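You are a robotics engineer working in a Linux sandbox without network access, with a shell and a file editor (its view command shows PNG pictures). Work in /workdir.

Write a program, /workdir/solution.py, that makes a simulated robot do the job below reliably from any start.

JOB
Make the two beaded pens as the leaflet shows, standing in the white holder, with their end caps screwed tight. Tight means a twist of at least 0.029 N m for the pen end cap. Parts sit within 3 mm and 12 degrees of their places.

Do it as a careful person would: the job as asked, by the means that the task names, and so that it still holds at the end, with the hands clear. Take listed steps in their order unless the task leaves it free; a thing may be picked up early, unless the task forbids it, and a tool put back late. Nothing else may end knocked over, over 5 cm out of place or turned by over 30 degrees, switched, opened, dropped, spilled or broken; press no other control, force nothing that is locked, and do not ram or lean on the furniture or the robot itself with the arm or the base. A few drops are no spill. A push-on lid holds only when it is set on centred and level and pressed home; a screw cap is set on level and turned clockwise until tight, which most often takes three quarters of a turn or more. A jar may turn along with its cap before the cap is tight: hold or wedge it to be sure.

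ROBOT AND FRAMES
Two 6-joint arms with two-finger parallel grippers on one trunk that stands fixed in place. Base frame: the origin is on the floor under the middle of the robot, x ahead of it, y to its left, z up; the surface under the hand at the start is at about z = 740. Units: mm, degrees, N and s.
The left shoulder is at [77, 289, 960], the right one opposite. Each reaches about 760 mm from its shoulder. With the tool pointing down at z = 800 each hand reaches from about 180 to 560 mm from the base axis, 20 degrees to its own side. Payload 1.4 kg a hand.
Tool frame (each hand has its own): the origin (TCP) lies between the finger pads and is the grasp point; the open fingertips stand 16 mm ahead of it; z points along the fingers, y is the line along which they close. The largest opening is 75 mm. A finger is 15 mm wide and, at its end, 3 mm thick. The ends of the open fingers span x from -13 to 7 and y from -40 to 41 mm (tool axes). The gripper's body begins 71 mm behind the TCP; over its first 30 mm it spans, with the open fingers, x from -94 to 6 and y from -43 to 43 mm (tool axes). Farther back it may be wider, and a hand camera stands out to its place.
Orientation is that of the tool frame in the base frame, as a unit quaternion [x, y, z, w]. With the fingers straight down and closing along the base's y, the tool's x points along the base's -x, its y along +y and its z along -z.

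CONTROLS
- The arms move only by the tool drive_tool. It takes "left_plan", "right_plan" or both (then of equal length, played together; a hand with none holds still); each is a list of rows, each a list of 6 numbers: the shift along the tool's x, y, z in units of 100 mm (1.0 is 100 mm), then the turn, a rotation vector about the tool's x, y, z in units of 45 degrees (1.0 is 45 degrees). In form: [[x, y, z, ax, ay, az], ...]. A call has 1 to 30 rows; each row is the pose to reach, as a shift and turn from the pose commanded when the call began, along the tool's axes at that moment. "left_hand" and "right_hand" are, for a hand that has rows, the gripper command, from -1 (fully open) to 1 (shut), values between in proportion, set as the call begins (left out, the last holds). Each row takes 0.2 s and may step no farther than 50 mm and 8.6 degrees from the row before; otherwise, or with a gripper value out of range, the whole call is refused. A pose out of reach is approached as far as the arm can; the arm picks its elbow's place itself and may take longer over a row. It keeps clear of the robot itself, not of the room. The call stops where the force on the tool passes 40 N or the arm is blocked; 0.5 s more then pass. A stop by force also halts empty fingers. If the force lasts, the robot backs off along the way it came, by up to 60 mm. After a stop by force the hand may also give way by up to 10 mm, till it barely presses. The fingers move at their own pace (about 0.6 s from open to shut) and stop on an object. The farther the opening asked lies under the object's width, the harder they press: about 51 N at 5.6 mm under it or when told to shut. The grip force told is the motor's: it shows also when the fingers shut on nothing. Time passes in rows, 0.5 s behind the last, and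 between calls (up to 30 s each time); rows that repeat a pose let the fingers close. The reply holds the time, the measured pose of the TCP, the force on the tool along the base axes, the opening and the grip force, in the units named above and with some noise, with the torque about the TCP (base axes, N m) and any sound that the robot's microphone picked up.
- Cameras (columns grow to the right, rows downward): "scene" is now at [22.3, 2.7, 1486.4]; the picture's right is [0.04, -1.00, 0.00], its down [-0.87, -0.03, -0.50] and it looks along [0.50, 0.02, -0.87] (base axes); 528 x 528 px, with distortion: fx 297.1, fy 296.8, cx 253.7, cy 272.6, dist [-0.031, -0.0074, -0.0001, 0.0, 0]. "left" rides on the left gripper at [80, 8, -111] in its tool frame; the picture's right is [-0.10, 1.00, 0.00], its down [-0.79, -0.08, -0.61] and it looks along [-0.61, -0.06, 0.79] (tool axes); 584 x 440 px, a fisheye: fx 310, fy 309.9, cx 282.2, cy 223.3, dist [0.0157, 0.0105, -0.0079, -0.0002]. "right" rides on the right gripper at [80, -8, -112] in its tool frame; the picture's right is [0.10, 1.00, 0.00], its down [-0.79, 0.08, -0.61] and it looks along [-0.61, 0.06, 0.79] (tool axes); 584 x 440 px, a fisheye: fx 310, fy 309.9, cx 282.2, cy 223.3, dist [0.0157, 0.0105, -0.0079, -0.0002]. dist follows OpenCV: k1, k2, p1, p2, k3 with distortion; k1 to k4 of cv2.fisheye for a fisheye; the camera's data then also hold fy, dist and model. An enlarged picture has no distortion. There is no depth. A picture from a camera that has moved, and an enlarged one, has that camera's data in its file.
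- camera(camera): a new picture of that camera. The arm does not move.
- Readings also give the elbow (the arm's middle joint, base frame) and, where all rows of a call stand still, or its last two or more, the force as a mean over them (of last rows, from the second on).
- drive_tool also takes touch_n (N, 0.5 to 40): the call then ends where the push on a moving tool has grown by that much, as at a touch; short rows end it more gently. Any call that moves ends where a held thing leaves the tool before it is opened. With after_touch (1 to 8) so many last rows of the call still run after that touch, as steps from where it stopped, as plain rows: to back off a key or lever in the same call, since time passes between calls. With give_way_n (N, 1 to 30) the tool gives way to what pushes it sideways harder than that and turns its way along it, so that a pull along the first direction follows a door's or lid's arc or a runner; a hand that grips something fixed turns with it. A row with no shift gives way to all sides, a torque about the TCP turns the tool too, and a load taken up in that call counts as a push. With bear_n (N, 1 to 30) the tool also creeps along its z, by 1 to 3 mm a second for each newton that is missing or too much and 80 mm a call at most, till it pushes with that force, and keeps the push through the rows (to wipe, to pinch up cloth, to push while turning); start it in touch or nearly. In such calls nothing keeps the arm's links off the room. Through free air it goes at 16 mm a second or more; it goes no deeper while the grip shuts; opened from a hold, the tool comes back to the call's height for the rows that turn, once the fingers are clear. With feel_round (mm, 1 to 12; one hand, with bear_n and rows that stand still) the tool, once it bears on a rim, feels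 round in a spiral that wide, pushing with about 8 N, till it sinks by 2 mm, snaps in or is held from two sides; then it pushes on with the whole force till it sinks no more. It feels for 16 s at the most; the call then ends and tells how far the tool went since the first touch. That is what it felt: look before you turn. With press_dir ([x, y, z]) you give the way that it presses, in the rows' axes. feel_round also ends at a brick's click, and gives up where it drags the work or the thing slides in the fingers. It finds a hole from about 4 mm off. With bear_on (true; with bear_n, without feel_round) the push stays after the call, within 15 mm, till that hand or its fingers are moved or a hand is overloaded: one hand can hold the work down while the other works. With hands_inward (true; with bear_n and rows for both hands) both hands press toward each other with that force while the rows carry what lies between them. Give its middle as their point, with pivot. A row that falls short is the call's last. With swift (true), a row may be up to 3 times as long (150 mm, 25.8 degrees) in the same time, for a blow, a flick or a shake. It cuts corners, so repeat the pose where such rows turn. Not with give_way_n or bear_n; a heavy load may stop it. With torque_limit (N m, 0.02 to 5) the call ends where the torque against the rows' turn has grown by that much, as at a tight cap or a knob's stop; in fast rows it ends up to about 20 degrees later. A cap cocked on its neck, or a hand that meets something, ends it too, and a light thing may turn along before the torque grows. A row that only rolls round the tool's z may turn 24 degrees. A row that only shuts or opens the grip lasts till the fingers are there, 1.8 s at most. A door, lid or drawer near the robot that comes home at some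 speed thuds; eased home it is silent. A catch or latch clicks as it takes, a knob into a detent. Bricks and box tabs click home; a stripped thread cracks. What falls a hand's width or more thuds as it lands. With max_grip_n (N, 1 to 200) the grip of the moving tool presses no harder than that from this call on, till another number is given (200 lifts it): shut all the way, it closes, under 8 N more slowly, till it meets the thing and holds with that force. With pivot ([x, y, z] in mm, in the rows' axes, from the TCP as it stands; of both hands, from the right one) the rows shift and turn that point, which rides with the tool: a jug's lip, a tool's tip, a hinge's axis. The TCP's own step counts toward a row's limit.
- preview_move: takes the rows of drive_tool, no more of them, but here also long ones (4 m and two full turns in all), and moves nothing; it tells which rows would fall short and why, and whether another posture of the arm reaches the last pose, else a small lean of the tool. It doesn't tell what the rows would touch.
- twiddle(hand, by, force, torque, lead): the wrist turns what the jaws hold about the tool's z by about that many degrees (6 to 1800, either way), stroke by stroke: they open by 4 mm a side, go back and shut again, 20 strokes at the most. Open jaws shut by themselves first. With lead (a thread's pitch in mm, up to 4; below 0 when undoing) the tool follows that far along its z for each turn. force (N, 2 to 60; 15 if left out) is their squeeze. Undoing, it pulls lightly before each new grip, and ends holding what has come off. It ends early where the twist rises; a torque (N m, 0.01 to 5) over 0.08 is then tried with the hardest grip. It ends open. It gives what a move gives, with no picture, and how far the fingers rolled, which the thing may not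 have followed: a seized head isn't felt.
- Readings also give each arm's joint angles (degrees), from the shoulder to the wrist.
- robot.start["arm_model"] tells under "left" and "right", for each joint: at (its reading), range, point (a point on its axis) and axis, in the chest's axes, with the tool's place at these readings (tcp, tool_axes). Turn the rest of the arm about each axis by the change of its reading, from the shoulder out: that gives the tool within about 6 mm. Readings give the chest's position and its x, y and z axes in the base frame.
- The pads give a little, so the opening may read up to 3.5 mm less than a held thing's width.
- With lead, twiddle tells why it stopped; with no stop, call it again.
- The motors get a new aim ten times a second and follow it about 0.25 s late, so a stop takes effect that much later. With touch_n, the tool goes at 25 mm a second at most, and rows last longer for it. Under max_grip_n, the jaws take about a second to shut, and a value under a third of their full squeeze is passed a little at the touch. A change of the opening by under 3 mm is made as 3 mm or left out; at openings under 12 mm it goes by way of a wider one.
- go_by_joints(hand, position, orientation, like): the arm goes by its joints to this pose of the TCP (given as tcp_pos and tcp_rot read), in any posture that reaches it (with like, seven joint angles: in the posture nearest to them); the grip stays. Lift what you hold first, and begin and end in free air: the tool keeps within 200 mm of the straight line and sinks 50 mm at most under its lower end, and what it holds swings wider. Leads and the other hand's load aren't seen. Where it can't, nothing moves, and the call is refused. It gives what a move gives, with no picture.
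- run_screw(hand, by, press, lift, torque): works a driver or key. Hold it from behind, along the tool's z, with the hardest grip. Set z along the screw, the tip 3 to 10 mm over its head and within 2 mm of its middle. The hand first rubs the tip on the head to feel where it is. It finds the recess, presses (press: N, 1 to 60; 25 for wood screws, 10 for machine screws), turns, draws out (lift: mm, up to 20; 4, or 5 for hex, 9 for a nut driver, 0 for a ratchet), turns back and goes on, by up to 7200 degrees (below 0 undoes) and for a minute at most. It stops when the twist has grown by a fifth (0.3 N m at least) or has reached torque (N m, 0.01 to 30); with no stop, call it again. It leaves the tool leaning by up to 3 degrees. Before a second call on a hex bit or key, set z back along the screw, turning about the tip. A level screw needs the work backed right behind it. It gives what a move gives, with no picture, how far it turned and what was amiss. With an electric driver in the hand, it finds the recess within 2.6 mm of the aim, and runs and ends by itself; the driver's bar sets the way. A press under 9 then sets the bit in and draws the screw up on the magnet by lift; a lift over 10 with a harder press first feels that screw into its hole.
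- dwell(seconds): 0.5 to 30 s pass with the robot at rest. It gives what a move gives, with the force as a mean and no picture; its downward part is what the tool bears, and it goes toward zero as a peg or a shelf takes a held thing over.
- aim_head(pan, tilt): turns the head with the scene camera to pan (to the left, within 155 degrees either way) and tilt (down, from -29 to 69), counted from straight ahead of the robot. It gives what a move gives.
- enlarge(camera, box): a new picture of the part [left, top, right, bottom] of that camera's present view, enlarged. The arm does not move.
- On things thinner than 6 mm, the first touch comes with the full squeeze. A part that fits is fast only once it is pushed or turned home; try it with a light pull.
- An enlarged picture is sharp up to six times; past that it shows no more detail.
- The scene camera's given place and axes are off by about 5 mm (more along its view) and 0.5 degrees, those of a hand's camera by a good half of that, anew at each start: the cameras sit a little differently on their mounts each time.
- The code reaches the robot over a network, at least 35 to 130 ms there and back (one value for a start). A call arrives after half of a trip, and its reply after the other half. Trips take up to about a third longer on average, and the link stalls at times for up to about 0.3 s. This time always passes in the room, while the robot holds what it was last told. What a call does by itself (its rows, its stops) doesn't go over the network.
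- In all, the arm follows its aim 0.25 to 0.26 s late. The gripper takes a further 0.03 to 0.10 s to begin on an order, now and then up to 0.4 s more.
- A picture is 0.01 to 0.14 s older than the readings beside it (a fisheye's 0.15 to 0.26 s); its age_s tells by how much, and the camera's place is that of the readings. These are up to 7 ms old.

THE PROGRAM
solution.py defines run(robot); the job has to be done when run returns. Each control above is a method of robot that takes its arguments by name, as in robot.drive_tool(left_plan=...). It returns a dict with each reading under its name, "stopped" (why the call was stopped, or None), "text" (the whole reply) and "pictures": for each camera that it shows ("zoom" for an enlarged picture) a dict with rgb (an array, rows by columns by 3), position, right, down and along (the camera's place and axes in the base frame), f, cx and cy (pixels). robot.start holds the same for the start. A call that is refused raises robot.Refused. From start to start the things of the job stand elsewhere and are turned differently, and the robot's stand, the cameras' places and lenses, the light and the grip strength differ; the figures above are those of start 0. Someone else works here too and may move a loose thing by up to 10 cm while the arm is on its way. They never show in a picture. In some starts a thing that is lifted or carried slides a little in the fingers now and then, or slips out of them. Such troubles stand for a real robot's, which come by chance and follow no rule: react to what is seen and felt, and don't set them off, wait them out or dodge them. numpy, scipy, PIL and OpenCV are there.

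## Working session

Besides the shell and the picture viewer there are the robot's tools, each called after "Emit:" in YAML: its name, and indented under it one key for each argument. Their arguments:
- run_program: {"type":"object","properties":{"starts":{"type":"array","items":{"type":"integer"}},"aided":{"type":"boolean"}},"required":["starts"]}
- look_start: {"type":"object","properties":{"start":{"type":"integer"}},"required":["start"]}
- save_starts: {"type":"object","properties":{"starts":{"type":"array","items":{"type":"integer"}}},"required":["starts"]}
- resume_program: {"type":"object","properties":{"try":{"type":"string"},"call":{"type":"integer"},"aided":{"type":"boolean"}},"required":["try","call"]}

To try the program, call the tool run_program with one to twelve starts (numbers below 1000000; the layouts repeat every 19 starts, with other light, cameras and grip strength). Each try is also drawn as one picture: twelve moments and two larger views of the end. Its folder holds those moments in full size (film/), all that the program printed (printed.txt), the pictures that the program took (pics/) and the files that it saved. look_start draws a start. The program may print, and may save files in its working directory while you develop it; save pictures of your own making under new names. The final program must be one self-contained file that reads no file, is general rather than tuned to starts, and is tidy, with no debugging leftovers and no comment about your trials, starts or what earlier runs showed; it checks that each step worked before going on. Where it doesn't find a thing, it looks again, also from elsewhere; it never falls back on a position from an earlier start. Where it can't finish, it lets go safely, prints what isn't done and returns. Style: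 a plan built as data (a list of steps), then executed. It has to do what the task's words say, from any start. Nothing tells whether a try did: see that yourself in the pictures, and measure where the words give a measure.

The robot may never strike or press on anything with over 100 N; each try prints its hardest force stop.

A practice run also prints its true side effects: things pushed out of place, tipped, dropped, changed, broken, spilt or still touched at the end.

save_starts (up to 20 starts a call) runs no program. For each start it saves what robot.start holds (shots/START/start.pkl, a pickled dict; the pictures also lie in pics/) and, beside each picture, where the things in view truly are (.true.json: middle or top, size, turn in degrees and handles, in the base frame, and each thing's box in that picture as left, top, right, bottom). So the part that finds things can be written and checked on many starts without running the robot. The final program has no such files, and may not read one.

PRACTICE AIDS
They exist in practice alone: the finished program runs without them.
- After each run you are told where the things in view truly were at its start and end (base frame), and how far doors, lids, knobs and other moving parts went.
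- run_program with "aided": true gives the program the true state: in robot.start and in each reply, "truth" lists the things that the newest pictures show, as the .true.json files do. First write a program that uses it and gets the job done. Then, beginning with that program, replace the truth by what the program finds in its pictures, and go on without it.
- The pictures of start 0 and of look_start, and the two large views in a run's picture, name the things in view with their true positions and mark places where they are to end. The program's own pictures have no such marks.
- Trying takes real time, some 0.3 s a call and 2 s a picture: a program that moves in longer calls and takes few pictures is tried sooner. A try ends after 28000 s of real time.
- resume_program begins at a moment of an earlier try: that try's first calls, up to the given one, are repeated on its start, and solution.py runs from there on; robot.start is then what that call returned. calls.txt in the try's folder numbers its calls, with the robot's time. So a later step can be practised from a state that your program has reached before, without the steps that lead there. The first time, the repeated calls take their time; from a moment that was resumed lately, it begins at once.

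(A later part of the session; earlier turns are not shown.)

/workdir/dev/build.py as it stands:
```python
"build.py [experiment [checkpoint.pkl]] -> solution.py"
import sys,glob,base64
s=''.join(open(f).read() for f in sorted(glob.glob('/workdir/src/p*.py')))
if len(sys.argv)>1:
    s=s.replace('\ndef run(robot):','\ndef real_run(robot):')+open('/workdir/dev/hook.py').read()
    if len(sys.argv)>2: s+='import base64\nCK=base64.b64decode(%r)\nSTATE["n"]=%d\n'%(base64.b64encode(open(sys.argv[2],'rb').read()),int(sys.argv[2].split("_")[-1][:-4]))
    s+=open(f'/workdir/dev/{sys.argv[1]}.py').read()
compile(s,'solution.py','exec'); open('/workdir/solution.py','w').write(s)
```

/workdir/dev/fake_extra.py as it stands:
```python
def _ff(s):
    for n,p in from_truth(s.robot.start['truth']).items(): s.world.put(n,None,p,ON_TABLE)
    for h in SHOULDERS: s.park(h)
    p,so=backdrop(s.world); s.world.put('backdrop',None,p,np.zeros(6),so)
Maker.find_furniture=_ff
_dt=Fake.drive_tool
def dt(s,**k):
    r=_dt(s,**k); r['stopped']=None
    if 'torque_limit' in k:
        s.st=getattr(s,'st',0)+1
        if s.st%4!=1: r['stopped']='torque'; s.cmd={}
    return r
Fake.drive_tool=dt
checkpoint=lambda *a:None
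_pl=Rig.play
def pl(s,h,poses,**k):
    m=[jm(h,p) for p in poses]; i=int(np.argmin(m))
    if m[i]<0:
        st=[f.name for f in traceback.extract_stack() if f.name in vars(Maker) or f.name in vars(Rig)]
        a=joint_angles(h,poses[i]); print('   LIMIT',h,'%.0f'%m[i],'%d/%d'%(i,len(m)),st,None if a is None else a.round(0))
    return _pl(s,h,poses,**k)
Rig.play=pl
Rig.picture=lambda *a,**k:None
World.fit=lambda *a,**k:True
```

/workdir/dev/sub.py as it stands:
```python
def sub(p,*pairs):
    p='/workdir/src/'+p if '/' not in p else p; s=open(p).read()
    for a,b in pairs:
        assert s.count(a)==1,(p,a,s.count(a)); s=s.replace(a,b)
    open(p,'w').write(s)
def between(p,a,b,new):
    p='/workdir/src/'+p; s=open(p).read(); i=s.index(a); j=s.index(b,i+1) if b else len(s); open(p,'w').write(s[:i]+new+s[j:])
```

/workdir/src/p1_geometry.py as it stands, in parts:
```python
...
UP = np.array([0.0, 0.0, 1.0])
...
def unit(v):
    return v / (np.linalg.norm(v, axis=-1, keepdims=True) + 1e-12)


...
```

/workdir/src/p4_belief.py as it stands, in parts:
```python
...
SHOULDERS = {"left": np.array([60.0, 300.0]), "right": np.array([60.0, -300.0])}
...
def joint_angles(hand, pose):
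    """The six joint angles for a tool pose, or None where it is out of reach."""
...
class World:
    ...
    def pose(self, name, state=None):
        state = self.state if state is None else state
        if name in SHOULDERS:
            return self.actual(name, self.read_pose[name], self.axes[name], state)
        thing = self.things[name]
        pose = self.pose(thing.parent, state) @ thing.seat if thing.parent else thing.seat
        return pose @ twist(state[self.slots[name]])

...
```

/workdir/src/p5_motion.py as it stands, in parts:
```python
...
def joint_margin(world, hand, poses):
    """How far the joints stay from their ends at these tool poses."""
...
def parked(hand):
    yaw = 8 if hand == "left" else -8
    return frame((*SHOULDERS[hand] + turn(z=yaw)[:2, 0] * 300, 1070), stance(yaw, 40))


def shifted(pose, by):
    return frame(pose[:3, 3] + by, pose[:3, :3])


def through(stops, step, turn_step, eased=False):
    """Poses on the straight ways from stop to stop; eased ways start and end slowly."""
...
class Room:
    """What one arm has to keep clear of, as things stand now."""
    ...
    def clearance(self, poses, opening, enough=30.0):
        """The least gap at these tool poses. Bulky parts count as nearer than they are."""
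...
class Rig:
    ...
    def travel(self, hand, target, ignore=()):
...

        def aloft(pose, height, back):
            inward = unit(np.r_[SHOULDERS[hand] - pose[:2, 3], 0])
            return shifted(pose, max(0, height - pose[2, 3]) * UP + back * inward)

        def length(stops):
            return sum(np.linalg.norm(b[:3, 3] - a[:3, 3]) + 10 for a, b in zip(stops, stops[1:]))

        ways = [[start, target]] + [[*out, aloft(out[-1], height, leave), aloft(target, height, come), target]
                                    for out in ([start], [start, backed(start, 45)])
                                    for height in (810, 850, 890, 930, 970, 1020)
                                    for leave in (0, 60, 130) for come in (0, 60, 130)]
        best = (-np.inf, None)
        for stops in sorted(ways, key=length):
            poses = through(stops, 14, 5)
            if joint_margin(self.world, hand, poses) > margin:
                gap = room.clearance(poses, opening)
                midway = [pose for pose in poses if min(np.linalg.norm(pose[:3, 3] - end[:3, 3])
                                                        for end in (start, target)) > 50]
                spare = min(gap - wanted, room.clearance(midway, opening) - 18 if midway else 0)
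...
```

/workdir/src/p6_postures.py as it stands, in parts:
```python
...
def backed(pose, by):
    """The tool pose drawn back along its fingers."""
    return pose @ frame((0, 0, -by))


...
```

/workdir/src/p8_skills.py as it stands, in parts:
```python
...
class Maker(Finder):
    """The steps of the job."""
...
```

```bash
cd /workdir; cat dev/ck.py; ls /tmp/fake | head -30; grep -n "TROUBLE" -B8 /tmp/fake/log4.txt | cut -c1-200; sed -n 1,60p dev/fake.py | cut -c1-220
```

```text
"offline: load(run,n) -> Maker restored from a checkpoint"
import os,sys,glob,json
os.makedirs('/tmp/fake',exist_ok=True); os.chdir('/tmp/fake')
for f in sorted(glob.glob('/workdir/src/p*.py')): exec(compile(open(f).read().replace('\ndef run(robot):','\ndef real_run(robot):'),f,'exec'),globals())
exec(open('/workdir/dev/hook.py').read()); STATE['draw']=False
_o=open('/workdir/dev/off.py').read(); exec(_o[_o.index('def loadpic'):_o.index('def overlay')]); exec(_o[_o.index('def sheet'):_o.index('_reg=')])
def load(run,n=None):
    class R: start={}
    f=sorted(glob.glob(f'/workdir/runs/{run}/ck_*.pkl'))[-1] if n is None else f'/workdir/runs/{run}/ck_{n:03d}.pkl'
    m=restore(R,open(f,'rb').read())
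    if 'backdrop' in m.world.things: m.world.things['backdrop'].solids=backdrop(m.world)[1]
    return m
def pic(run,n,cam):
    return View(cam,loadpic(sorted(glob.glob(f'/workdir/runs/{run}/pics/*.png'))[n] if n<0 else glob.glob(f'/workdir/runs/{run}/pics/{n:03d}_*.png')[0]))
def wire(W,v,names,im=None):
    im=(v.rgb**.5*255).astype(np.uint8).copy() if im is None else im; cam=v.camera+' camera'
    for n in names:
        pose=inverse(W.pose(cam))@W.pose(n)
        for s in W.solids(n):
            rim,_=s.rim(inverse(pose)[:3,3],1.5)
            for q in v.pixels(carry(pose,rim)):
                if np.abs(q).max()<3000: cv2.circle(im,tuple(int(round(a*16)) for a in q),12,(255,0,0),-1,cv2.LINE_AA,4)
    return im
ck_008.pkl
ck_009.pkl
ck_013.pkl
ck_014.pkl
ck_019.pkl
ck_020.pkl
ck_027.pkl
ck_028.pkl
ck_049.pkl
ck_050.pkl
ck_051.pkl
ck_073.pkl
ck_074.pkl
ck_096.pkl
ck_097.pkl
ck_098.pkl
ck_119.pkl
ck_120.pkl
ck_121.pkl
log.txt
log0.txt
log1.txt
log10.txt
log11.txt
log12.txt
log13.txt
log14.txt
log15.txt
log16.txt
log17.txt
236-143  286.2 play right 1 {'max_grip_n': 200, 'right_hand': 0.31} at [531.9  -2.3 806.6] err [-0.65  0.26 -2.07] 0.0 F [-0.3, -0.2, 0.6] w 26.0 0.1  
237-144  287.4 play right 3  at [536.9 -44.3 820.1] err [-0.9  -0.12 -1.83] 0.0 F [-0.3, -0.2, 0.6] w 26.0 0.1  
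238-144  287.4 == stand_pen teal pen
239-144  287.4 == take_pen teal pen
240-144  287.4    cheapest the teal pen 0.7
241-144  287.4 == park left
242-145  292.4 play left 22  at [ 356.7  341.6 1068.5] err [-0.37 -0.17 -1.5 ] 0.0 F [0.1, 0.1, 0.2] w 24.0 0.1  
243-146  293.2 play right 1 {'max_grip_n': 200, 'right_hand': 0.41} at [537.3 -43.8 818.2] err [-0.57  0.34 -3.77] 0.0 F [-0.3, -0.2, 0.6] w 22.0 0.1  
244:146  293.2 TROUBLE no free way for the right arm
"kinematic dry run of solution.py (dev build): fake.py layouts..."
import sys,os,pickle,json,time
os.makedirs('/tmp/fake',exist_ok=True); os.chdir('/tmp/fake')
exec(compile(open('/workdir/solution.py').read(),'solution.py','exec'),globals())
def jm(h,p):
    a=joint_angles(h,p); return -90 if a is None else min((a-JOINT_RANGE[:,0]).min(),(JOINT_RANGE[:,1]-a).min())
class Fake:
    class Refused(Exception): pass
    def __init__(s,st):
        s.start=pickle.load(open(f'/workdir/shots/{st}/start.pkl','rb')); s.start['truth']=json.load(open(f'/workdir/shots/{st}/pics/000_scene.true.json'))['things']
        s.r={k:v for k,v in s.start.items() if k not in('pictures','truth','arm_model')}; s.r['text']=''; s.worst=99; s.calls=0; s.cmd={}; s.rng=np.random.default_rng(st)
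    def drive_tool(s,**k):
        r=s.r=dict(s.r); s.calls+=1
        for h in SHOULDERS:
            if h+'_plan' in k:
                p0=s.cmd.setdefault(h,frame(r[h+'_tcp_pos'],Rotation.from_quat(r[h+'_tcp_rot']).as_matrix())); rows=np.array(k[h+'_plan'])*np.repeat([100,45],3)
                d=np.diff(np.r_[np.zeros((1,6)),rows],axis=0); assert np.linalg.norm(d[:,:3],axis=1).max()<50 and len(rows)<=30
                a=np.linalg.norm(d[:,3:],axis=1).max()
                if a>8.6: s.big=max(getattr(s,'big',0),a)
                for row in rows:
                    p=p0@twist(row); s.worst=min(s.worst,jm(h,p))
                s.cmd[h]=p; p=shifted(p,s.rng.standard_normal(3)*[.5,.5,1.2])
                r[h+'_tcp_pos']=p[:3,3]; r[h+'_tcp_rot']=Rotation.from_matrix(p[:3,:3]).as_quat(); r[h+'_joint angles']=np.insert(joint_angles(h,p),2,0); r['time_s']+=.2*len(rows)+.6
                if h+'_hand' in k: r[h+'_gripper_width']=(1-k[h+'_hand'])*37.5 or s.width(h)
        return r
    def width(s,h):
        return STATE['w']-.5
_sz=Maker.seize
def sz(s,h,n,w,f): STATE['w']=w; return _sz(s,h,n,w,f)
Maker.seize=sz
Maker.look=lambda s,c,names,*a,**k:(STATE.__setitem__('pics',STATE.get('pics',0)+1),[True]*len(names))[1]
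_in=Maker.__init__
def init(s,r):
    _in(s,r); STATE['m']=s
    for h in SHOULDERS: s.world.state[s.world.slots[h+' joints']]+=r.r.rng.standard_normal(6)*(1.2,1,1,2,2.2,4)
Maker.__init__=init
if os.path.exists('/workdir/dev/fake_extra.py'): exec(open('/workdir/dev/fake_extra.py').read())
_ch=cheapest
def cheapest(o,f,what=None):
    r=_ch(o,f,what)
    if what: COST.append((what,r[0])); say('   cheapest',what,'%.1f'%r[0])
    return r
for st in map(int,sys.argv[1:] or range(19)):
    COST=[]; LOGF=open(f'log{st}.txt','w'); STATE.update(n=0,t=0,pics=0); f=Fake(st); t=time.time(); run(f)
    print(st,'margin %.0f'%f.worst,'calls',f.calls,'pics',STATE['pics'],'sim %.0f'%f.r['time_s'],'cpu %.0f'%(time.time()-t),getattr(f,'big',''),[(w,round(c)) for w,c in COST if c>20])
```

```bash
cd /workdir; cat > /tmp/dbg4.py <<'E'
import sys
src=open('/workdir/dev/fake.py').read()
head,tail=src.split("for st in map(int")
sys.argv=['x','4']
exec(head)
_tr=Maker.travel
def tr(s,hand,target,*a):
    try: return _tr(s,hand,target,*a)
    except Trouble as e:
        W=s.world; start=W.pose(hand); room=Room(W,hand); op=W.opening[hand]
        print('start',start[:3,3],'target',target[:3,3],'gaps',room.clearance([start],op),room.clearance([target],op),'margins',joint_margin(W,hand,[start]),joint_margin(W,hand,[target]))
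        print('angles',joint_angles(hand,start),joint_angles(hand,target))
        def aloft(pose, height, back):
            inward = unit(np.r_[SHOULDERS[hand] - pose[:2, 3], 0])
            return shifted(pose, max(0, height - pose[2, 3]) * UP + back * inward)
        for h in (810,890,970,1020):
          for l in (0,130):
            st=[start,aloft(start,h,l),aloft(target,h,l),target]
            print(h,l,[('%.0f'%joint_margin(W,hand,through(st[i:i+2],14,5)),'%.0f'%room.clearance(through(st[i:i+2],14,5),op)) for i in range(3)])
        raise SystemExit
Maker.travel=tr
exec("for st in map(int"+tail)
E
python3 /tmp/dbg4.py
```

```text
start [537.31 -43.84 818.2 ] target [ 410.33 -101.66  811.41] gaps 2.4624414926405507 30.0 margins 18.08575547977472 21.88206977163793
angles [ 13.17  63.76  60.53  41.99  20.6  -75.38] [ 15.69  33.48 107.85  34.46  70.43 102.42]
810 0 [('18', '2'), ('-65', '3'), ('22', '30')]
810 130 [('17', '-16'), ('-68', '2'), ('22', '29')]
890 0 [('18', '14'), ('-90', '17'), ('22', '30')]
890 130 [('17', '-3'), ('-68', '30'), ('22', '30')]
970 0 [('7', '16'), ('-90', '17'), ('22', '30')]
970 130 [('17', '9'), ('-68', '30'), ('22', '30')]
1020 0 [('-90', '16'), ('-90', '17'), ('13', '30')]
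1020 130 [('14', '13'), ('-68', '30'), ('14', '30')]
```

```bash
cd /workdir; python3 - <<'E'
exec(open('/workdir/dev/sub.py').read())
sub('p5_motion.py',('''        ways = [[start, target]] + [[*out, aloft(out[-1], height, leave), aloft(target, height, come), target]
                                    for out in ([start], [start, backed(start, 45)])
                                    for height in (810, 850, 890, 930, 970, 1020)
''','''        ways = [[start, target]] + [[start, aloft(start, height, leave), *detour, aloft(target, height, come), target]
                                    for detour in ([], [parked(hand)]) for height in (810, 850, 890, 930, 970, 1020)
'''))
E
python3 dev/build.py x8; (python3 dev/fake.py 4 > /tmp/f1.txt & python3 dev/fake.py 6 > /tmp/f2.txt; wait); cat /tmp/f1.txt /tmp/f2.txt
```

```text
Both pens are made.
4 margin 12 calls 279 pics 97 sim 556 cpu 37  [('screwing the cap of the teal pen', 28)]
Both pens are made.
6 margin 9 calls 270 pics 98 sim 540 cpu 31  [('screwing the cap of the teal pen', 44)]
```

Emit:
run_program:
  starts: [99,100,101,102,103,104,105,108,109,110,111,113]
  aided: false

```text
start 99: the program ran to its end; ended at 1138 s after 790 calls; force stops 0; side effects: none; picture: runs/029_start99/film.png
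truly, at the start (base frame, mm): pen holder middle [544.0, -31.0, 760.0], turned 109.0 degrees; beadable pen middle [362.0, -42.0, 764.0], turned -86.0 degrees; round bead middle [522.0, 186.0, 769.0], turned -95.0 degrees; faceted bead middle [534.0, -331.0, 769.0], turned -84.0 degrees; flower bead middle [458.0, 137.0, 774.0], turned -95.0 degrees; round bead middle [582.0, -215.0, 769.0], turned -84.0 degrees; beadable pen middle [406.0, -39.0, 764.0], turned -86.0 degrees; round bead middle [594.0, -325.0, 769.0], turned -84.0 degrees; star bead middle [522.0, -222.0, 774.0], turned -84.0 degrees; faceted bead middle [517.0, 131.0, 769.0], turned -95.0 degrees; round bead middle [467.0, 246.0, 769.0], turned -95.0 degrees; pen end cap middle [462.0, 191.0, 769.0], turned -95.0 degrees; pen end cap middle [588.0, -270.0, 769.0], turned -84.0 degrees; pen rest middle [383.0, -38.0, 752.0], turned -86.0 degrees; pin board middle [492.0, 189.0, 754.0], turned -95.0 degrees; cube bead middle [526.0, 241.0, 768.0], turned -95.0 degrees
truly, at the end (base frame, mm): pen holder middle [544.0, -32.0, 760.0], turned 109.0 degrees; beadable pen middle [533.0, 5.0, 822.0], turned 14.0 degrees; round bead middle [532.0, 5.0, 833.0], turned -120.0 degrees; faceted bead middle [533.0, 5.0, 847.0], turned -25.0 degrees; flower bead middle [533.0, 5.0, 866.0], turned -52.0 degrees; round bead middle [534.0, 5.0, 885.0], turned -60.0 degrees; beadable pen middle [557.0, -70.0, 822.0], turned 26.0 degrees; round bead middle [558.0, -69.0, 833.0], turned -44.0 degrees; star bead middle [558.0, -69.0, 852.0], turned -148.0 degrees; faceted bead middle [558.0, -69.0, 871.0], turned -113.0 degrees; round bead middle [558.0, -70.0, 885.0], turned -145.0 degrees; pen end cap middle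 [534.0, 4.0, 898.0], turned 179.0 degrees; pen end cap middle [558.0, -70.0, 898.0], turned -177.0 degrees; heart bead middle [528.0, -277.0, 774.0], turned -84.0 degrees; cube bead middle [526.0, 241.0, 768.0], turned -95.0 degrees; pin board middle [492.0, 189.0, 754.0], turned -95.0 degrees
tighten / right cap / teal pen: the fingers missed the right cap
Both pens are made.

start 100: the program ran to its end; ended at 1076 s after 777 calls; force stops 0; side effects: none; picture: runs/029_start100/film.png
truly, at the start (base frame, mm): pen holder middle [509.0, 40.0, 760.0], turned 113.0 degrees; beadable pen middle [356.0, -1.0, 764.0], turned -101.0 degrees; round bead middle [534.0, 322.0, 769.0], turned -91.0 degrees; faceted bead middle [455.0, -262.0, 769.0], turned -89.0 degrees; flower bead middle [473.0, 268.0, 774.0], turned -91.0 degrees; round bead middle [512.0, -150.0, 769.0], turned -89.0 degrees; beadable pen middle [399.0, -9.0, 764.0], turned -101.0 degrees; round bead middle [515.0, -260.0, 769.0], turned -89.0 degrees; star bead middle [452.0, -152.0, 774.0], turned -89.0 degrees; faceted bead middle [533.0, 267.0, 769.0], turned -91.0 degrees; round bead middle [475.0, 378.0, 769.0], turned -91.0 degrees; pen end cap middle [474.0, 323.0, 769.0], turned -91.0 degrees; pen end cap middle [513.0, -205.0, 769.0], turned -89.0 degrees; pen rest middle [378.0, -2.0, 752.0], turned -101.0 degrees; short divider middle [390.0, -670.0, 764.0], turned -90.0 degrees; long divider middle [430.0, -670.0, 764.0], turned -90.0 degrees
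truly, at the end (base frame, mm): pen holder middle [509.0, 40.0, 760.0], turned 113.0 degrees; beadable pen middle [494.0, 77.0, 822.0], turned -31.0 degrees; round bead middle [494.0, 77.0, 833.0], turned -127.0 degrees; faceted bead middle [494.0, 77.0, 847.0], turned -54.0 degrees; flower bead middle [493.0, 78.0, 866.0], turned -40.0 degrees; round bead middle [494.0, 77.0, 885.0], turned -54.0 degrees; beadable pen middle [525.0, 4.0, 822.0], turned -40.0 degrees; round bead middle [525.0, 4.0, 833.0], turned -48.0 degrees; star bead middle [525.0, 4.0, 852.0], turned -148.0 degrees; faceted bead middle [525.0, 4.0, 871.0], turned -113.0 degrees; round bead middle [525.0, 4.0, 885.0], turned -163.0 degrees; pen end cap middle [494.0, 77.0, 899.0], turned 157.0 degrees; pen end cap middle [525.0, 4.0, 899.0], turned -130.0 degrees; heart bead middle [453.0, -207.0, 774.0], turned -89.0 degrees; cube bead middle [534.0, 377.0, 768.0], turned -91.0 degrees; pin board middle [504.0, 323.0, 754.0], turned -90.0 degrees
stand_pen / pink pen: the left arm is held up
Both pens are made.

start 101: the program ran to its end; ended at 1215 s after 838 calls; force stops 0; side effects: none; picture: runs/029_start101/film.png
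truly, at the start (base frame, mm): pen holder middle [517.0, 18.0, 760.0], turned 133.0 degrees; beadable pen middle [322.0, 70.0, 764.0], turned -150.0 degrees; faceted bead middle [317.0, -117.0, 769.0], turned -139.0 degrees; flower bead middle [560.0, 177.0, 774.0], turned -144.0 degrees; round bead middle [439.0, -89.0, 769.0], turned -139.0 degrees; beadable pen middle [344.0, 32.0, 764.0], turned -150.0 degrees; round bead middle [357.0, -162.0, 769.0], turned -139.0 degrees; star bead middle [399.0, -45.0, 774.0], turned -139.0 degrees; faceted bead middle [595.0, 128.0, 769.0], turned -144.0 degrees; round bead middle [648.0, 241.0, 769.0], turned -144.0 degrees; pen end cap middle [604.0, 209.0, 769.0], turned -144.0 degrees; pen end cap middle [398.0, -126.0, 769.0], turned -139.0 degrees; heart bead middle [358.0, -81.0, 774.0], turned -139.0 degrees; capsule leaflet middle [404.0, -362.0, 873.0], turned 45.0 degrees; pin board middle [378.0, -103.0, 754.0], turned -139.0 degrees; pen rest middle [336.0, 52.0, 752.0], turned -150.0 degrees
truly, at the end (base frame, mm): pen holder middle [517.0, 18.0, 760.0], turned 133.0 degrees; beadable pen middle [489.0, 46.0, 822.0], turned -23.0 degrees; round bead middle [488.0, 46.0, 833.0], turned -168.0 degrees; faceted bead middle [488.0, 46.0, 847.0], turned -131.0 degrees; flower bead middle [488.0, 45.0, 866.0], turned 138.0 degrees; round bead middle [487.0, 46.0, 885.0], turned -131.0 degrees; beadable pen middle [543.0, -13.0, 822.0], turned 9.0 degrees; round bead middle [543.0, -13.0, 833.0], turned -129.0 degrees; star bead middle [542.0, -14.0, 852.0], turned -150.0 degrees; faceted bead middle [542.0, -14.0, 871.0], turned -156.0 degrees; round bead middle [541.0, -14.0, 885.0], turned 178.0 degrees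; pen end cap middle [487.0, 45.0, 898.0], turned 98.0 degrees; pen end cap middle [541.0, -15.0, 898.0], turned 162.0 degrees; capsule leaflet middle [404.0, -362.0, 873.0], turned 45.0 degrees; heart bead middle [357.0, -81.0, 774.0], turned -139.0 degrees; pin board middle [377.0, -103.0, 754.0], turned -139.0 degrees
Both pens are made.

start 102: the program ran to its end; ended at 1065 s after 751 calls; force stops 0; side effects: none; picture: runs/029_start102/film.png
truly, at the start (base frame, mm): pen holder middle [564.0, 39.0, 760.0], turned -75.0 degrees; beadable pen middle [384.0, 36.0, 764.0], turned -73.0 degrees; round bead middle [580.0, 326.0, 769.0], turned -68.0 degrees; faceted bead middle [450.0, -205.0, 769.0], turned -112.0 degrees; flower bead middle [544.0, 253.0, 774.0], turned -68.0 degrees; round bead middle [546.0, -125.0, 769.0], turned -112.0 degrees; beadable pen middle [426.0, 49.0, 764.0], turned -73.0 degrees; round bead middle [505.0, -227.0, 769.0], turned -112.0 degrees; star bead middle [490.0, -103.0, 774.0], turned -112.0 degrees; faceted bead middle [600.0, 275.0, 769.0], turned -68.0 degrees; round bead middle [504.0, 355.0, 769.0], turned -68.0 degrees; pen end cap middle [524.0, 304.0, 769.0], turned -68.0 degrees; pen end cap middle [526.0, -176.0, 769.0], turned -112.0 degrees; short divider middle [440.0, -670.0, 764.0], turned -90.0 degrees; long divider middle [480.0, -670.0, 764.0], turned -90.0 degrees; short divider middle [520.0, -670.0, 764.0], turned -90.0 degrees
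truly, at the end (base frame, mm): pen holder middle [564.0, 39.0, 760.0], turned -75.0 degrees; beadable pen middle [554.0, 77.0, 822.0], turned 31.0 degrees; round bead middle [553.0, 77.0, 833.0], turned -103.0 degrees; faceted bead middle [553.0, 77.0, 847.0], turned -78.0 degrees; flower bead middle [553.0, 78.0, 866.0], turned -39.0 degrees; round bead middle [554.0, 77.0, 885.0], turned -106.0 degrees; beadable pen middle [574.0, -1.0, 822.0], turned 45.0 degrees; round bead middle [574.0, 0.0, 833.0], turned -67.0 degrees; star bead middle [574.0, -1.0, 852.0], turned -141.0 degrees; faceted bead middle [574.0, -1.0, 871.0], turned -87.0 degrees; round bead middle [574.0, -1.0, 885.0], turned -93.0 degrees; pen end cap middle [554.0, 77.0, 899.0], turned -178.0 degrees; pen end cap middle [574.0, -1.0, 899.0], turned -160.0 degrees; cube bead middle [559.0, 378.0, 768.0], turned -68.0 degrees; pin board middle [552.0, 316.0, 754.0], turned -68.0 degrees; heart bead middle [468.0, -157.0, 774.0], turned -114.0 degrees
Both pens are made.

start 103: the program ran to its end; ended at 1067 s after 747 calls; force stops 0; side effects: none; picture: runs/029_start103/film.png
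truly, at the start (base frame, mm): pen holder middle [551.0, -87.0, 760.0], turned -8.0 degrees; beadable pen middle [385.0, 13.0, 764.0], turned -79.0 degrees; round bead middle [487.0, 233.0, 769.0], turned -100.0 degrees; faceted bead middle [459.0, -286.0, 769.0], turned -89.0 degrees; flower bead middle [419.0, 190.0, 774.0], turned -100.0 degrees; round bead middle [517.0, -175.0, 769.0], turned -89.0 degrees; beadable pen middle [428.0, 22.0, 764.0], turned -79.0 degrees; round bead middle [519.0, -285.0, 769.0], turned -89.0 degrees; star bead middle [457.0, -176.0, 774.0], turned -89.0 degrees; faceted bead middle [478.0, 179.0, 769.0], turned -100.0 degrees; round bead middle [437.0, 298.0, 769.0], turned -100.0 degrees; pen end cap middle [428.0, 243.0, 769.0], turned -100.0 degrees; pen end cap middle [518.0, -230.0, 769.0], turned -89.0 degrees; pen rest middle [406.0, 20.0, 752.0], turned -79.0 degrees; heart bead middle [458.0, -231.0, 774.0], turned -89.0 degrees; pin board middle [457.0, 238.0, 754.0], turned -100.0 degrees
truly, at the end (base frame, mm): pen holder middle [551.0, -87.0, 760.0], turned -9.0 degrees; beadable pen middle [513.0, -80.0, 822.0], turned 31.0 degrees; round bead middle [513.0, -80.0, 833.0], turned -135.0 degrees; faceted bead middle [514.0, -79.0, 847.0], turned -75.0 degrees; flower bead middle [514.0, -78.0, 866.0], turned -45.0 degrees; round bead middle [515.0, -78.0, 885.0], turned -67.0 degrees; beadable pen middle [592.0, -93.0, 822.0], turned 9.0 degrees; round bead middle [592.0, -93.0, 833.0], turned -62.0 degrees; star bead middle [593.0, -92.0, 852.0], turned -152.0 degrees; faceted bead middle [594.0, -92.0, 871.0], turned -109.0 degrees; round bead middle [594.0, -92.0, 885.0], turned -142.0 degrees; pen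 end cap middle [515.0, -78.0, 898.0], turned 129.0 degrees; pen end cap middle [595.0, -93.0, 898.0], turned -144.0 degrees; heart bead middle [458.0, -231.0, 774.0], turned -89.0 degrees; cube bead middle [496.0, 288.0, 768.0], turned -100.0 degrees; pin board middle [457.0, 239.0, 754.0], turned -100.0 degrees
stand_pen / teal pen: the right arm is held up
Both pens are made.

start 104: the program ran to its end; ended at 997 s after 666 calls; force stops 0; side effects: none; picture: runs/029_start104/film.png
truly, at the start (base frame, mm): pen holder middle [505.0, 85.0, 760.0], turned -8.0 degrees; beadable pen middle [325.0, 37.0, 764.0], turned -77.0 degrees; round bead middle [442.0, 273.0, 769.0], turned -79.0 degrees; faceted bead middle [434.0, -245.0, 769.0], turned -106.0 degrees; flower bead middle [394.0, 208.0, 774.0], turned -79.0 degrees; round bead middle [521.0, -155.0, 769.0], turned -106.0 degrees; beadable pen middle [368.0, 47.0, 764.0], turned -77.0 degrees; round bead middle [492.0, -261.0, 769.0], turned -106.0 degrees; star bead middle [464.0, -139.0, 774.0], turned -106.0 degrees; faceted bead middle [453.0, 219.0, 769.0], turned -79.0 degrees; round bead middle [373.0, 315.0, 769.0], turned -79.0 degrees; pen end cap middle [383.0, 261.0, 769.0], turned -79.0 degrees; pen end cap middle [507.0, -208.0, 769.0], turned -106.0 degrees; cube bead middle [432.0, 327.0, 768.0], turned -79.0 degrees; short divider middle [390.0, -670.0, 764.0], turned -90.0 degrees; long divider middle [430.0, -670.0, 764.0], turned -90.0 degrees
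truly, at the end (base frame, mm): pen holder middle [505.0, 85.0, 760.0], turned -8.0 degrees; beadable pen middle [466.0, 91.0, 822.0], turned -7.0 degrees; round bead middle [466.0, 91.0, 833.0], turned -105.0 degrees; faceted bead middle [466.0, 91.0, 847.0], turned -63.0 degrees; flower bead middle [465.0, 92.0, 866.0], turned -38.0 degrees; round bead middle [466.0, 91.0, 885.0], turned -63.0 degrees; beadable pen middle [545.0, 79.0, 822.0], turned 36.0 degrees; round bead middle [545.0, 79.0, 833.0], turned -63.0 degrees; star bead middle [545.0, 79.0, 852.0], turned -149.0 degrees; faceted bead middle [544.0, 79.0, 871.0], turned -103.0 degrees; round bead middle [544.0, 79.0, 885.0], turned -117.0 degrees; pen end cap middle [466.0, 91.0, 898.0], turned 166.0 degrees; pen end cap middle [545.0, 79.0, 899.0], turned -143.0 degrees; pin board middle [412.0, 267.0, 754.0], turned -79.0 degrees; heart bead middle [448.0, -192.0, 774.0], turned -106.0 degrees; pin board middle [477.0, -200.0, 754.0], turned -106.0 degrees
Both pens are made.

start 105: the program ran to its end; ended at 1288 s after 911 calls; force stops 0; side effects: none; picture: runs/029_start105/film.png
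truly, at the start (base frame, mm): pen holder middle [553.0, 49.0, 760.0], turned -84.0 degrees; beadable pen middle [377.0, 8.0, 764.0], turned -76.0 degrees; round bead middle [538.0, 309.0, 769.0], turned -76.0 degrees; faceted bead middle [448.0, -265.0, 769.0], turned -97.0 degrees; flower bead middle [493.0, 242.0, 774.0], turned -76.0 degrees; round bead middle [520.0, -162.0, 769.0], turned -97.0 degrees; beadable pen middle [419.0, 19.0, 764.0], turned -76.0 degrees; round bead middle [507.0, -272.0, 769.0], turned -97.0 degrees; star bead middle [461.0, -155.0, 774.0], turned -97.0 degrees; faceted bead middle [551.0, 256.0, 769.0], turned -76.0 degrees; round bead middle [466.0, 348.0, 769.0], turned -76.0 degrees; pen end cap middle [479.0, 295.0, 769.0], turned -76.0 degrees; pen end cap middle [514.0, -217.0, 769.0], turned -97.0 degrees; pen rest middle [397.0, 16.0, 752.0], turned -76.0 degrees; short divider middle [440.0, -670.0, 764.0], turned -90.0 degrees; pin board middle [508.0, 302.0, 754.0], turned -76.0 degrees
truly, at the end (base frame, mm): pen holder middle [552.0, 50.0, 760.0], turned -84.0 degrees; beadable pen middle [550.0, 90.0, 822.0], turned 46.0 degrees; round bead middle [550.0, 90.0, 833.0], turned -101.0 degrees; faceted bead middle [551.0, 90.0, 847.0], turned -56.0 degrees; flower bead middle [551.0, 91.0, 866.0], turned -22.0 degrees; round bead middle [551.0, 90.0, 885.0], turned -48.0 degrees; beadable pen middle [557.0, 10.0, 822.0], turned -22.0 degrees; round bead middle [557.0, 11.0, 833.0], turned -58.0 degrees; star bead middle [557.0, 10.0, 852.0], turned -138.0 degrees; faceted bead middle [557.0, 10.0, 871.0], turned -108.0 degrees; round bead middle [557.0, 10.0, 885.0], turned -119.0 degrees; pen end cap middle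 [552.0, 91.0, 898.0], turned -176.0 degrees; pen end cap middle [557.0, 10.0, 898.0], turned 131.0 degrees; heart bead middle [453.0, -210.0, 774.0], turned -97.0 degrees; pin board middle [507.0, 303.0, 754.0], turned -75.0 degrees; pin board middle [483.0, -214.0, 754.0], turned -97.0 degrees
thread / left cap / pink pen: the left arm is held up
stand_pen / teal pen: the right arm is held up
thread / right cap / teal pen: the right cap is not where it was
Both pens are made.

start 108: the program ran to its end; ended at 1191 s after 839 calls; force stops 0; side effects: none; picture: runs/029_start108/film.png
truly, at the start (base frame, mm): pen holder middle [554.0, 18.0, 760.0], turned -56.0 degrees; beadable pen middle [396.0, -14.0, 764.0], turned -92.0 degrees; round bead middle [529.0, 233.0, 769.0], turned -105.0 degrees; faceted bead middle [491.0, -305.0, 769.0], turned -97.0 degrees; flower bead middle [457.0, 195.0, 774.0], turned -105.0 degrees; round bead middle [564.0, -202.0, 769.0], turned -97.0 degrees; beadable pen middle [440.0, -16.0, 764.0], turned -92.0 degrees; round bead middle [551.0, -312.0, 769.0], turned -97.0 degrees; star bead middle [504.0, -195.0, 774.0], turned -97.0 degrees; faceted bead middle [515.0, 179.0, 769.0], turned -105.0 degrees; round bead middle [485.0, 301.0, 769.0], turned -105.0 degrees; pen end cap middle [471.0, 248.0, 769.0], turned -105.0 degrees; pen end cap middle [557.0, -257.0, 769.0], turned -97.0 degrees; cube bead middle [543.0, 286.0, 768.0], turned -105.0 degrees; pin board middle [500.0, 240.0, 754.0], turned -105.0 degrees; short divider middle [440.0, -720.0, 764.0], turned -90.0 degrees
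truly, at the end (base frame, mm): pen holder middle [555.0, 19.0, 760.0], turned -57.0 degrees; beadable pen middle [533.0, 51.0, 822.0], turned -51.0 degrees; round bead middle [534.0, 50.0, 833.0], turned -143.0 degrees; faceted bead middle [534.0, 50.0, 847.0], turned -76.0 degrees; flower bead middle [534.0, 49.0, 866.0], turned 137.0 degrees; round bead middle [534.0, 49.0, 885.0], turned -69.0 degrees; beadable pen middle [577.0, -14.0, 822.0], turned -31.0 degrees; round bead middle [578.0, -14.0, 833.0], turned -68.0 degrees; star bead middle [577.0, -14.0, 852.0], turned -146.0 degrees; faceted bead middle [577.0, -14.0, 871.0], turned -131.0 degrees; round bead middle [577.0, -14.0, 885.0], turned -177.0 degrees; pen end cap middle [534.0, 49.0, 898.0], turned 141.0 degrees; pen end cap middle [577.0, -14.0, 898.0], turned -161.0 degrees; heart bead middle [497.0, -251.0, 774.0], turned -97.0 degrees; cube bead middle [542.0, 286.0, 768.0], turned -105.0 degrees; pin board middle [499.0, 241.0, 754.0], turned -105.0 degrees
thread / white round / pink pen: the left arm is held up
Both pens are made.

start 109: the program ran to its end; ended at 980 s after 664 calls; force stops 0; side effects: none; picture: runs/029_start109/film.png
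truly, at the start (base frame, mm): pen holder middle [501.0, 84.0, 760.0], turned 45.0 degrees; beadable pen middle [323.0, 57.0, 764.0], turned -103.0 degrees; round bead middle [467.0, 305.0, 769.0], turned -98.0 degrees; faceted bead middle [460.0, -185.0, 769.0], turned -103.0 degrees; flower bead middle [400.0, 260.0, 774.0], turned -98.0 degrees; round bead middle [543.0, -92.0, 769.0], turned -103.0 degrees; beadable pen middle [366.0, 48.0, 764.0], turned -103.0 degrees; round bead middle [518.0, -199.0, 769.0], turned -103.0 degrees; star bead middle [485.0, -78.0, 774.0], turned -103.0 degrees; faceted bead middle [459.0, 251.0, 769.0], turned -98.0 degrees; round bead middle [415.0, 368.0, 769.0], turned -98.0 degrees; pen end cap middle [408.0, 314.0, 769.0], turned -98.0 degrees; pen end cap middle [531.0, -146.0, 769.0], turned -103.0 degrees; pen rest middle [345.0, 55.0, 752.0], turned -103.0 degrees; short divider middle [390.0, -620.0, 764.0], turned -90.0 degrees; long divider middle [430.0, -620.0, 764.0], turned -90.0 degrees
truly, at the end (base frame, mm): pen holder middle [501.0, 84.0, 760.0], turned 45.0 degrees; beadable pen middle [529.0, 112.0, 822.0], turned -24.0 degrees; round bead middle [529.0, 112.0, 833.0], turned -134.0 degrees; faceted bead middle [529.0, 112.0, 847.0], turned -77.0 degrees; flower bead middle [530.0, 112.0, 866.0], turned 148.0 degrees; round bead middle [530.0, 112.0, 885.0], turned -102.0 degrees; beadable pen middle [473.0, 56.0, 822.0], turned -36.0 degrees; round bead middle [473.0, 56.0, 833.0], turned -66.0 degrees; star bead middle [473.0, 56.0, 852.0], turned -134.0 degrees; faceted bead middle [473.0, 55.0, 871.0], turned -158.0 degrees; round bead middle [473.0, 55.0, 885.0], turned -156.0 degrees;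 pen end cap middle [529.0, 112.0, 898.0], turned 131.0 degrees; pen end cap middle [473.0, 55.0, 898.0], turned -140.0 degrees; cube bead middle [474.0, 360.0, 768.0], turned -98.0 degrees; pin board middle [437.0, 310.0, 754.0], turned -98.0 degrees; heart bead middle [472.0, -132.0, 774.0], turned -103.0 degrees
thread / white round / pink pen: the left arm is held up
Both pens are made.

start 110: the program ran to its end; ended at 999 s after 686 calls; force stops 0; side effects: none; picture: runs/029_start110/film.png
truly, at the start (base frame, mm): pen holder middle [505.0, 110.0, 760.0], turned -56.0 degrees; beadable pen middle [326.0, 89.0, 764.0], turned -81.0 degrees; round bead middle [526.0, 355.0, 769.0], turned -112.0 degrees; faceted bead middle [431.0, -227.0, 769.0], turned -58.0 degrees; flower bead middle [450.0, 327.0, 774.0], turned -112.0 degrees; round bead middle [423.0, -102.0, 769.0], turned -58.0 degrees; beadable pen middle [370.0, 96.0, 764.0], turned -81.0 degrees; round bead middle [482.0, -195.0, 769.0], turned -58.0 degrees; star bead middle [372.0, -134.0, 774.0], turned -58.0 degrees; faceted bead middle [506.0, 304.0, 769.0], turned -112.0 degrees; round bead middle [491.0, 429.0, 769.0], turned -112.0 degrees; pen end cap middle [471.0, 378.0, 769.0], turned -112.0 degrees; pen end cap middle [452.0, -149.0, 769.0], turned -58.0 degrees; heart bead middle [402.0, -181.0, 774.0], turned -58.0 degrees; pin board middle [427.0, -165.0, 754.0], turned -58.0 degrees; pen rest middle [348.0, 96.0, 752.0], turned -81.0 degrees
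truly, at the end (base frame, mm): pen holder middle [505.0, 110.0, 760.0], turned -56.0 degrees; beadable pen middle [484.0, 143.0, 822.0], turned -23.0 degrees; round bead middle [484.0, 143.0, 833.0], turned -159.0 degrees; faceted bead middle [484.0, 143.0, 847.0], turned -6.0 degrees; flower bead middle [486.0, 142.0, 866.0], turned 147.0 degrees; round bead middle [485.0, 143.0, 885.0], turned -26.0 degrees; beadable pen middle [528.0, 76.0, 822.0], turned -16.0 degrees; round bead middle [528.0, 76.0, 833.0], turned -16.0 degrees; star bead middle [528.0, 77.0, 852.0], turned 51.0 degrees; faceted bead middle [528.0, 76.0, 871.0], turned -146.0 degrees; round bead middle [528.0, 77.0, 885.0], turned -164.0 degrees; pen end cap middle [486.0, 142.0, 898.0], turned 146.0 degrees; pen end cap middle [528.0, 76.0, 899.0], turned -93.0 degrees; heart bead middle [401.0, -182.0, 774.0], turned -58.0 degrees; pin board middle [497.0, 367.0, 754.0], turned -112.0 degrees; cube bead middle [546.0, 406.0, 768.0], turned -112.0 degrees
Both pens are made.

start 111: the program ran to its end; ended at 917 s after 608 calls; force stops 0; side effects: none; picture: runs/029_start111/film.png
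truly, at the start (base frame, mm): pen holder middle [473.0, 72.0, 760.0], turned -73.0 degrees; beadable pen middle [296.0, 29.0, 764.0], turned -59.0 degrees; round bead middle [402.0, 271.0, 769.0], turned -122.0 degrees; faceted bead middle [316.0, -206.0, 769.0], turned -80.0 degrees; flower bead middle [323.0, 256.0, 774.0], turned -122.0 degrees; round bead middle [355.0, -87.0, 769.0], turned -80.0 degrees; beadable pen middle [334.0, 52.0, 764.0], turned -59.0 degrees; round bead middle [375.0, -195.0, 769.0], turned -80.0 degrees; star bead middle [296.0, -98.0, 774.0], turned -80.0 degrees; faceted bead middle [373.0, 224.0, 769.0], turned -122.0 degrees; round bead middle [380.0, 349.0, 769.0], turned -122.0 degrees; pen end cap middle [351.0, 302.0, 769.0], turned -122.0 degrees; pen end cap middle [365.0, -141.0, 769.0], turned -80.0 degrees; heart bead middle [306.0, -152.0, 774.0], turned -80.0 degrees; pin board middle [336.0, -147.0, 754.0], turned -80.0 degrees; pen rest middle [314.0, 43.0, 752.0], turned -59.0 degrees
truly, at the end (base frame, mm): pen holder middle [473.0, 72.0, 760.0], turned -73.0 degrees; beadable pen middle [462.0, 111.0, 822.0], turned 41.0 degrees; round bead middle [462.0, 110.0, 833.0], turned -155.0 degrees; faceted bead middle [462.0, 110.0, 847.0], turned -65.0 degrees; flower bead middle [463.0, 110.0, 866.0], turned 144.0 degrees; round bead middle [462.0, 110.0, 885.0], turned -46.0 degrees; beadable pen middle [486.0, 34.0, 822.0], turned 35.0 degrees; round bead middle [486.0, 33.0, 833.0], turned -55.0 degrees; star bead middle [487.0, 34.0, 852.0], turned -138.0 degrees; faceted bead middle [488.0, 34.0, 871.0], turned -176.0 degrees; round bead middle [488.0, 34.0, 885.0], turned 177.0 degrees; pen end cap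 middle [462.0, 110.0, 898.0], turned 111.0 degrees; pen end cap middle [488.0, 34.0, 898.0], turned -149.0 degrees; cube bead middle [431.0, 318.0, 768.0], turned -122.0 degrees; pin board middle [376.0, 287.0, 754.0], turned -122.0 degrees; heart bead middle [306.0, -152.0, 774.0], turned -80.0 degrees
Both pens are made.

start 113: the program ran to its end; ended at 1078 s after 726 calls; force stops 0; side effects: none; picture: runs/029_start113/film.png
truly, at the start (base frame, mm): pen holder middle [547.0, 96.0, 760.0], turned -102.0 degrees; beadable pen middle [377.0, 101.0, 764.0], turned -89.0 degrees; round bead middle [543.0, 328.0, 769.0], turned -69.0 degrees; faceted bead middle [457.0, -214.0, 769.0], turned -86.0 degrees; flower bead middle [506.0, 256.0, 774.0], turned -69.0 degrees; round bead middle [510.0, -100.0, 769.0], turned -86.0 degrees; beadable pen middle [421.0, 102.0, 764.0], turned -89.0 degrees; round bead middle [517.0, -209.0, 769.0], turned -86.0 degrees; star bead middle [450.0, -104.0, 774.0], turned -86.0 degrees; faceted bead middle [562.0, 277.0, 769.0], turned -69.0 degrees; round bead middle [467.0, 358.0, 769.0], turned -69.0 degrees; pen end cap middle [487.0, 307.0, 769.0], turned -69.0 degrees; pen end cap middle [513.0, -155.0, 769.0], turned -86.0 degrees; pen rest middle [399.0, 105.0, 752.0], turned -89.0 degrees; pin board middle [515.0, 317.0, 754.0], turned -69.0 degrees; cube bead middle [523.0, 379.0, 768.0], turned -69.0 degrees
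truly, at the end (base frame, mm): pen holder middle [547.0, 96.0, 760.0], turned -102.0 degrees; beadable pen middle [555.0, 136.0, 822.0], turned -19.0 degrees; round bead middle [555.0, 136.0, 833.0], turned -96.0 degrees; faceted bead middle [555.0, 136.0, 847.0], turned -76.0 degrees; flower bead middle [554.0, 136.0, 866.0], turned -27.0 degrees; round bead middle [555.0, 136.0, 885.0], turned -67.0 degrees; beadable pen middle [539.0, 59.0, 822.0], turned -27.0 degrees; round bead middle [539.0, 59.0, 833.0], turned -57.0 degrees; star bead middle [539.0, 60.0, 852.0], turned -147.0 degrees; faceted bead middle [539.0, 60.0, 871.0], turned -106.0 degrees; round bead middle [539.0, 60.0, 885.0], turned -118.0 degrees; pen end cap middle [555.0, 136.0, 898.0], turned 178.0 degrees; pen end cap middle [540.0, 61.0, 898.0], turned -126.0 degrees; cube bead middle [523.0, 380.0, 768.0], turned -69.0 degrees; pin board middle [514.0, 318.0, 754.0], turned -69.0 degrees; heart bead middle [453.0, -159.0, 774.0], turned -86.0 degrees
tighten / left cap / pink pen: the pink pen is not where it was
Both pens are made.
```

```bash
cd /workdir; cp -r src /tmp/src_029; cp solution.py /tmp/solution_029.py; for s in 99 100 101 102 103 104 105 108 109 110 111 113; do echo "== $s"; grep -n "TROUBLE" runs/029_start$s/log.txt; done; ls runs/029_start99 | grep -v "^ov_\|^ck_"; ls runs/029_start99/film; cat runs/029_start99/printed.txt; cat dev/moved.py
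```

```text
== 99
880:575  809.8 TROUBLE the fingers missed the right cap
== 100
60: 39   46.6 TROUBLE the left arm is held up
== 101
== 102
== 103
580:373  531.6 TROUBLE the right arm is held up
== 104
== 105
536:318  364.9 TROUBLE the left arm is held up
790:512  673.2 TROUBLE the right arm is held up
1175:736  945.8 TROUBLE the right cap is not where it was
== 108
177:107  129.7 TROUBLE the left arm is held up
== 109
117: 75  102.8 TROUBLE the left arm is held up
== 110
== 111
== 113
372:222  298.7 TROUBLE the pink pen is not where it was
calls.txt
film
film.png
log.txt
pics
printed.txt
rec.pkl
solution.py
00_0s.png
01_33s.png
02_83s.png
03_126s.png
04_183s.png
05_253s.png
06_419s.png
07_580s.png
08_716s.png
09_825s.png
10_1017s.png
11_1138s.png
tighten / right cap / teal pen: the fingers missed the right cap
Both pens are made.
"moved.py RUN: furniture moves seen in the truth, stops and troubles"
import pickle,glob,sys,numpy as np,re
for run in sorted(glob.glob('/workdir/runs/%03d_*'%int(sys.argv[1]))):
    R=pickle.load(open(run+'/rec.pkl','rb')); last={}; out=[]
    for n,(a,k,r) in enumerate(R):
        for t in r.get('truth') or []:
            if t['name'] in('pen holder','pen rest','pin board','pen leaflet','capsule leaflet'):
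                key=t['name']+('' if t['name']!='pin board' else ' L' if t['centre'][1]>50 else ' R'); c=np.array(t['centre'][:2]+[t['yaw']])
                if key in last and np.abs(c-last[key]).max()>2.5: out.append('%d %s %s'%(n,key,c-last[key])); last[key]=c
                last.setdefault(key,c)
        if r.get('stopped') and 'torque' not in r['stopped']: out.append('%d %s'%(n,r['stopped'][11:70]))
        for l in r.get('text','').split('\n'):
            if re.search('sound|heard|thud|click|crack',l): out.append('%d %s'%(n,l[:60]))
    print(run.split('/')[-1],len(R),out[:14])
```

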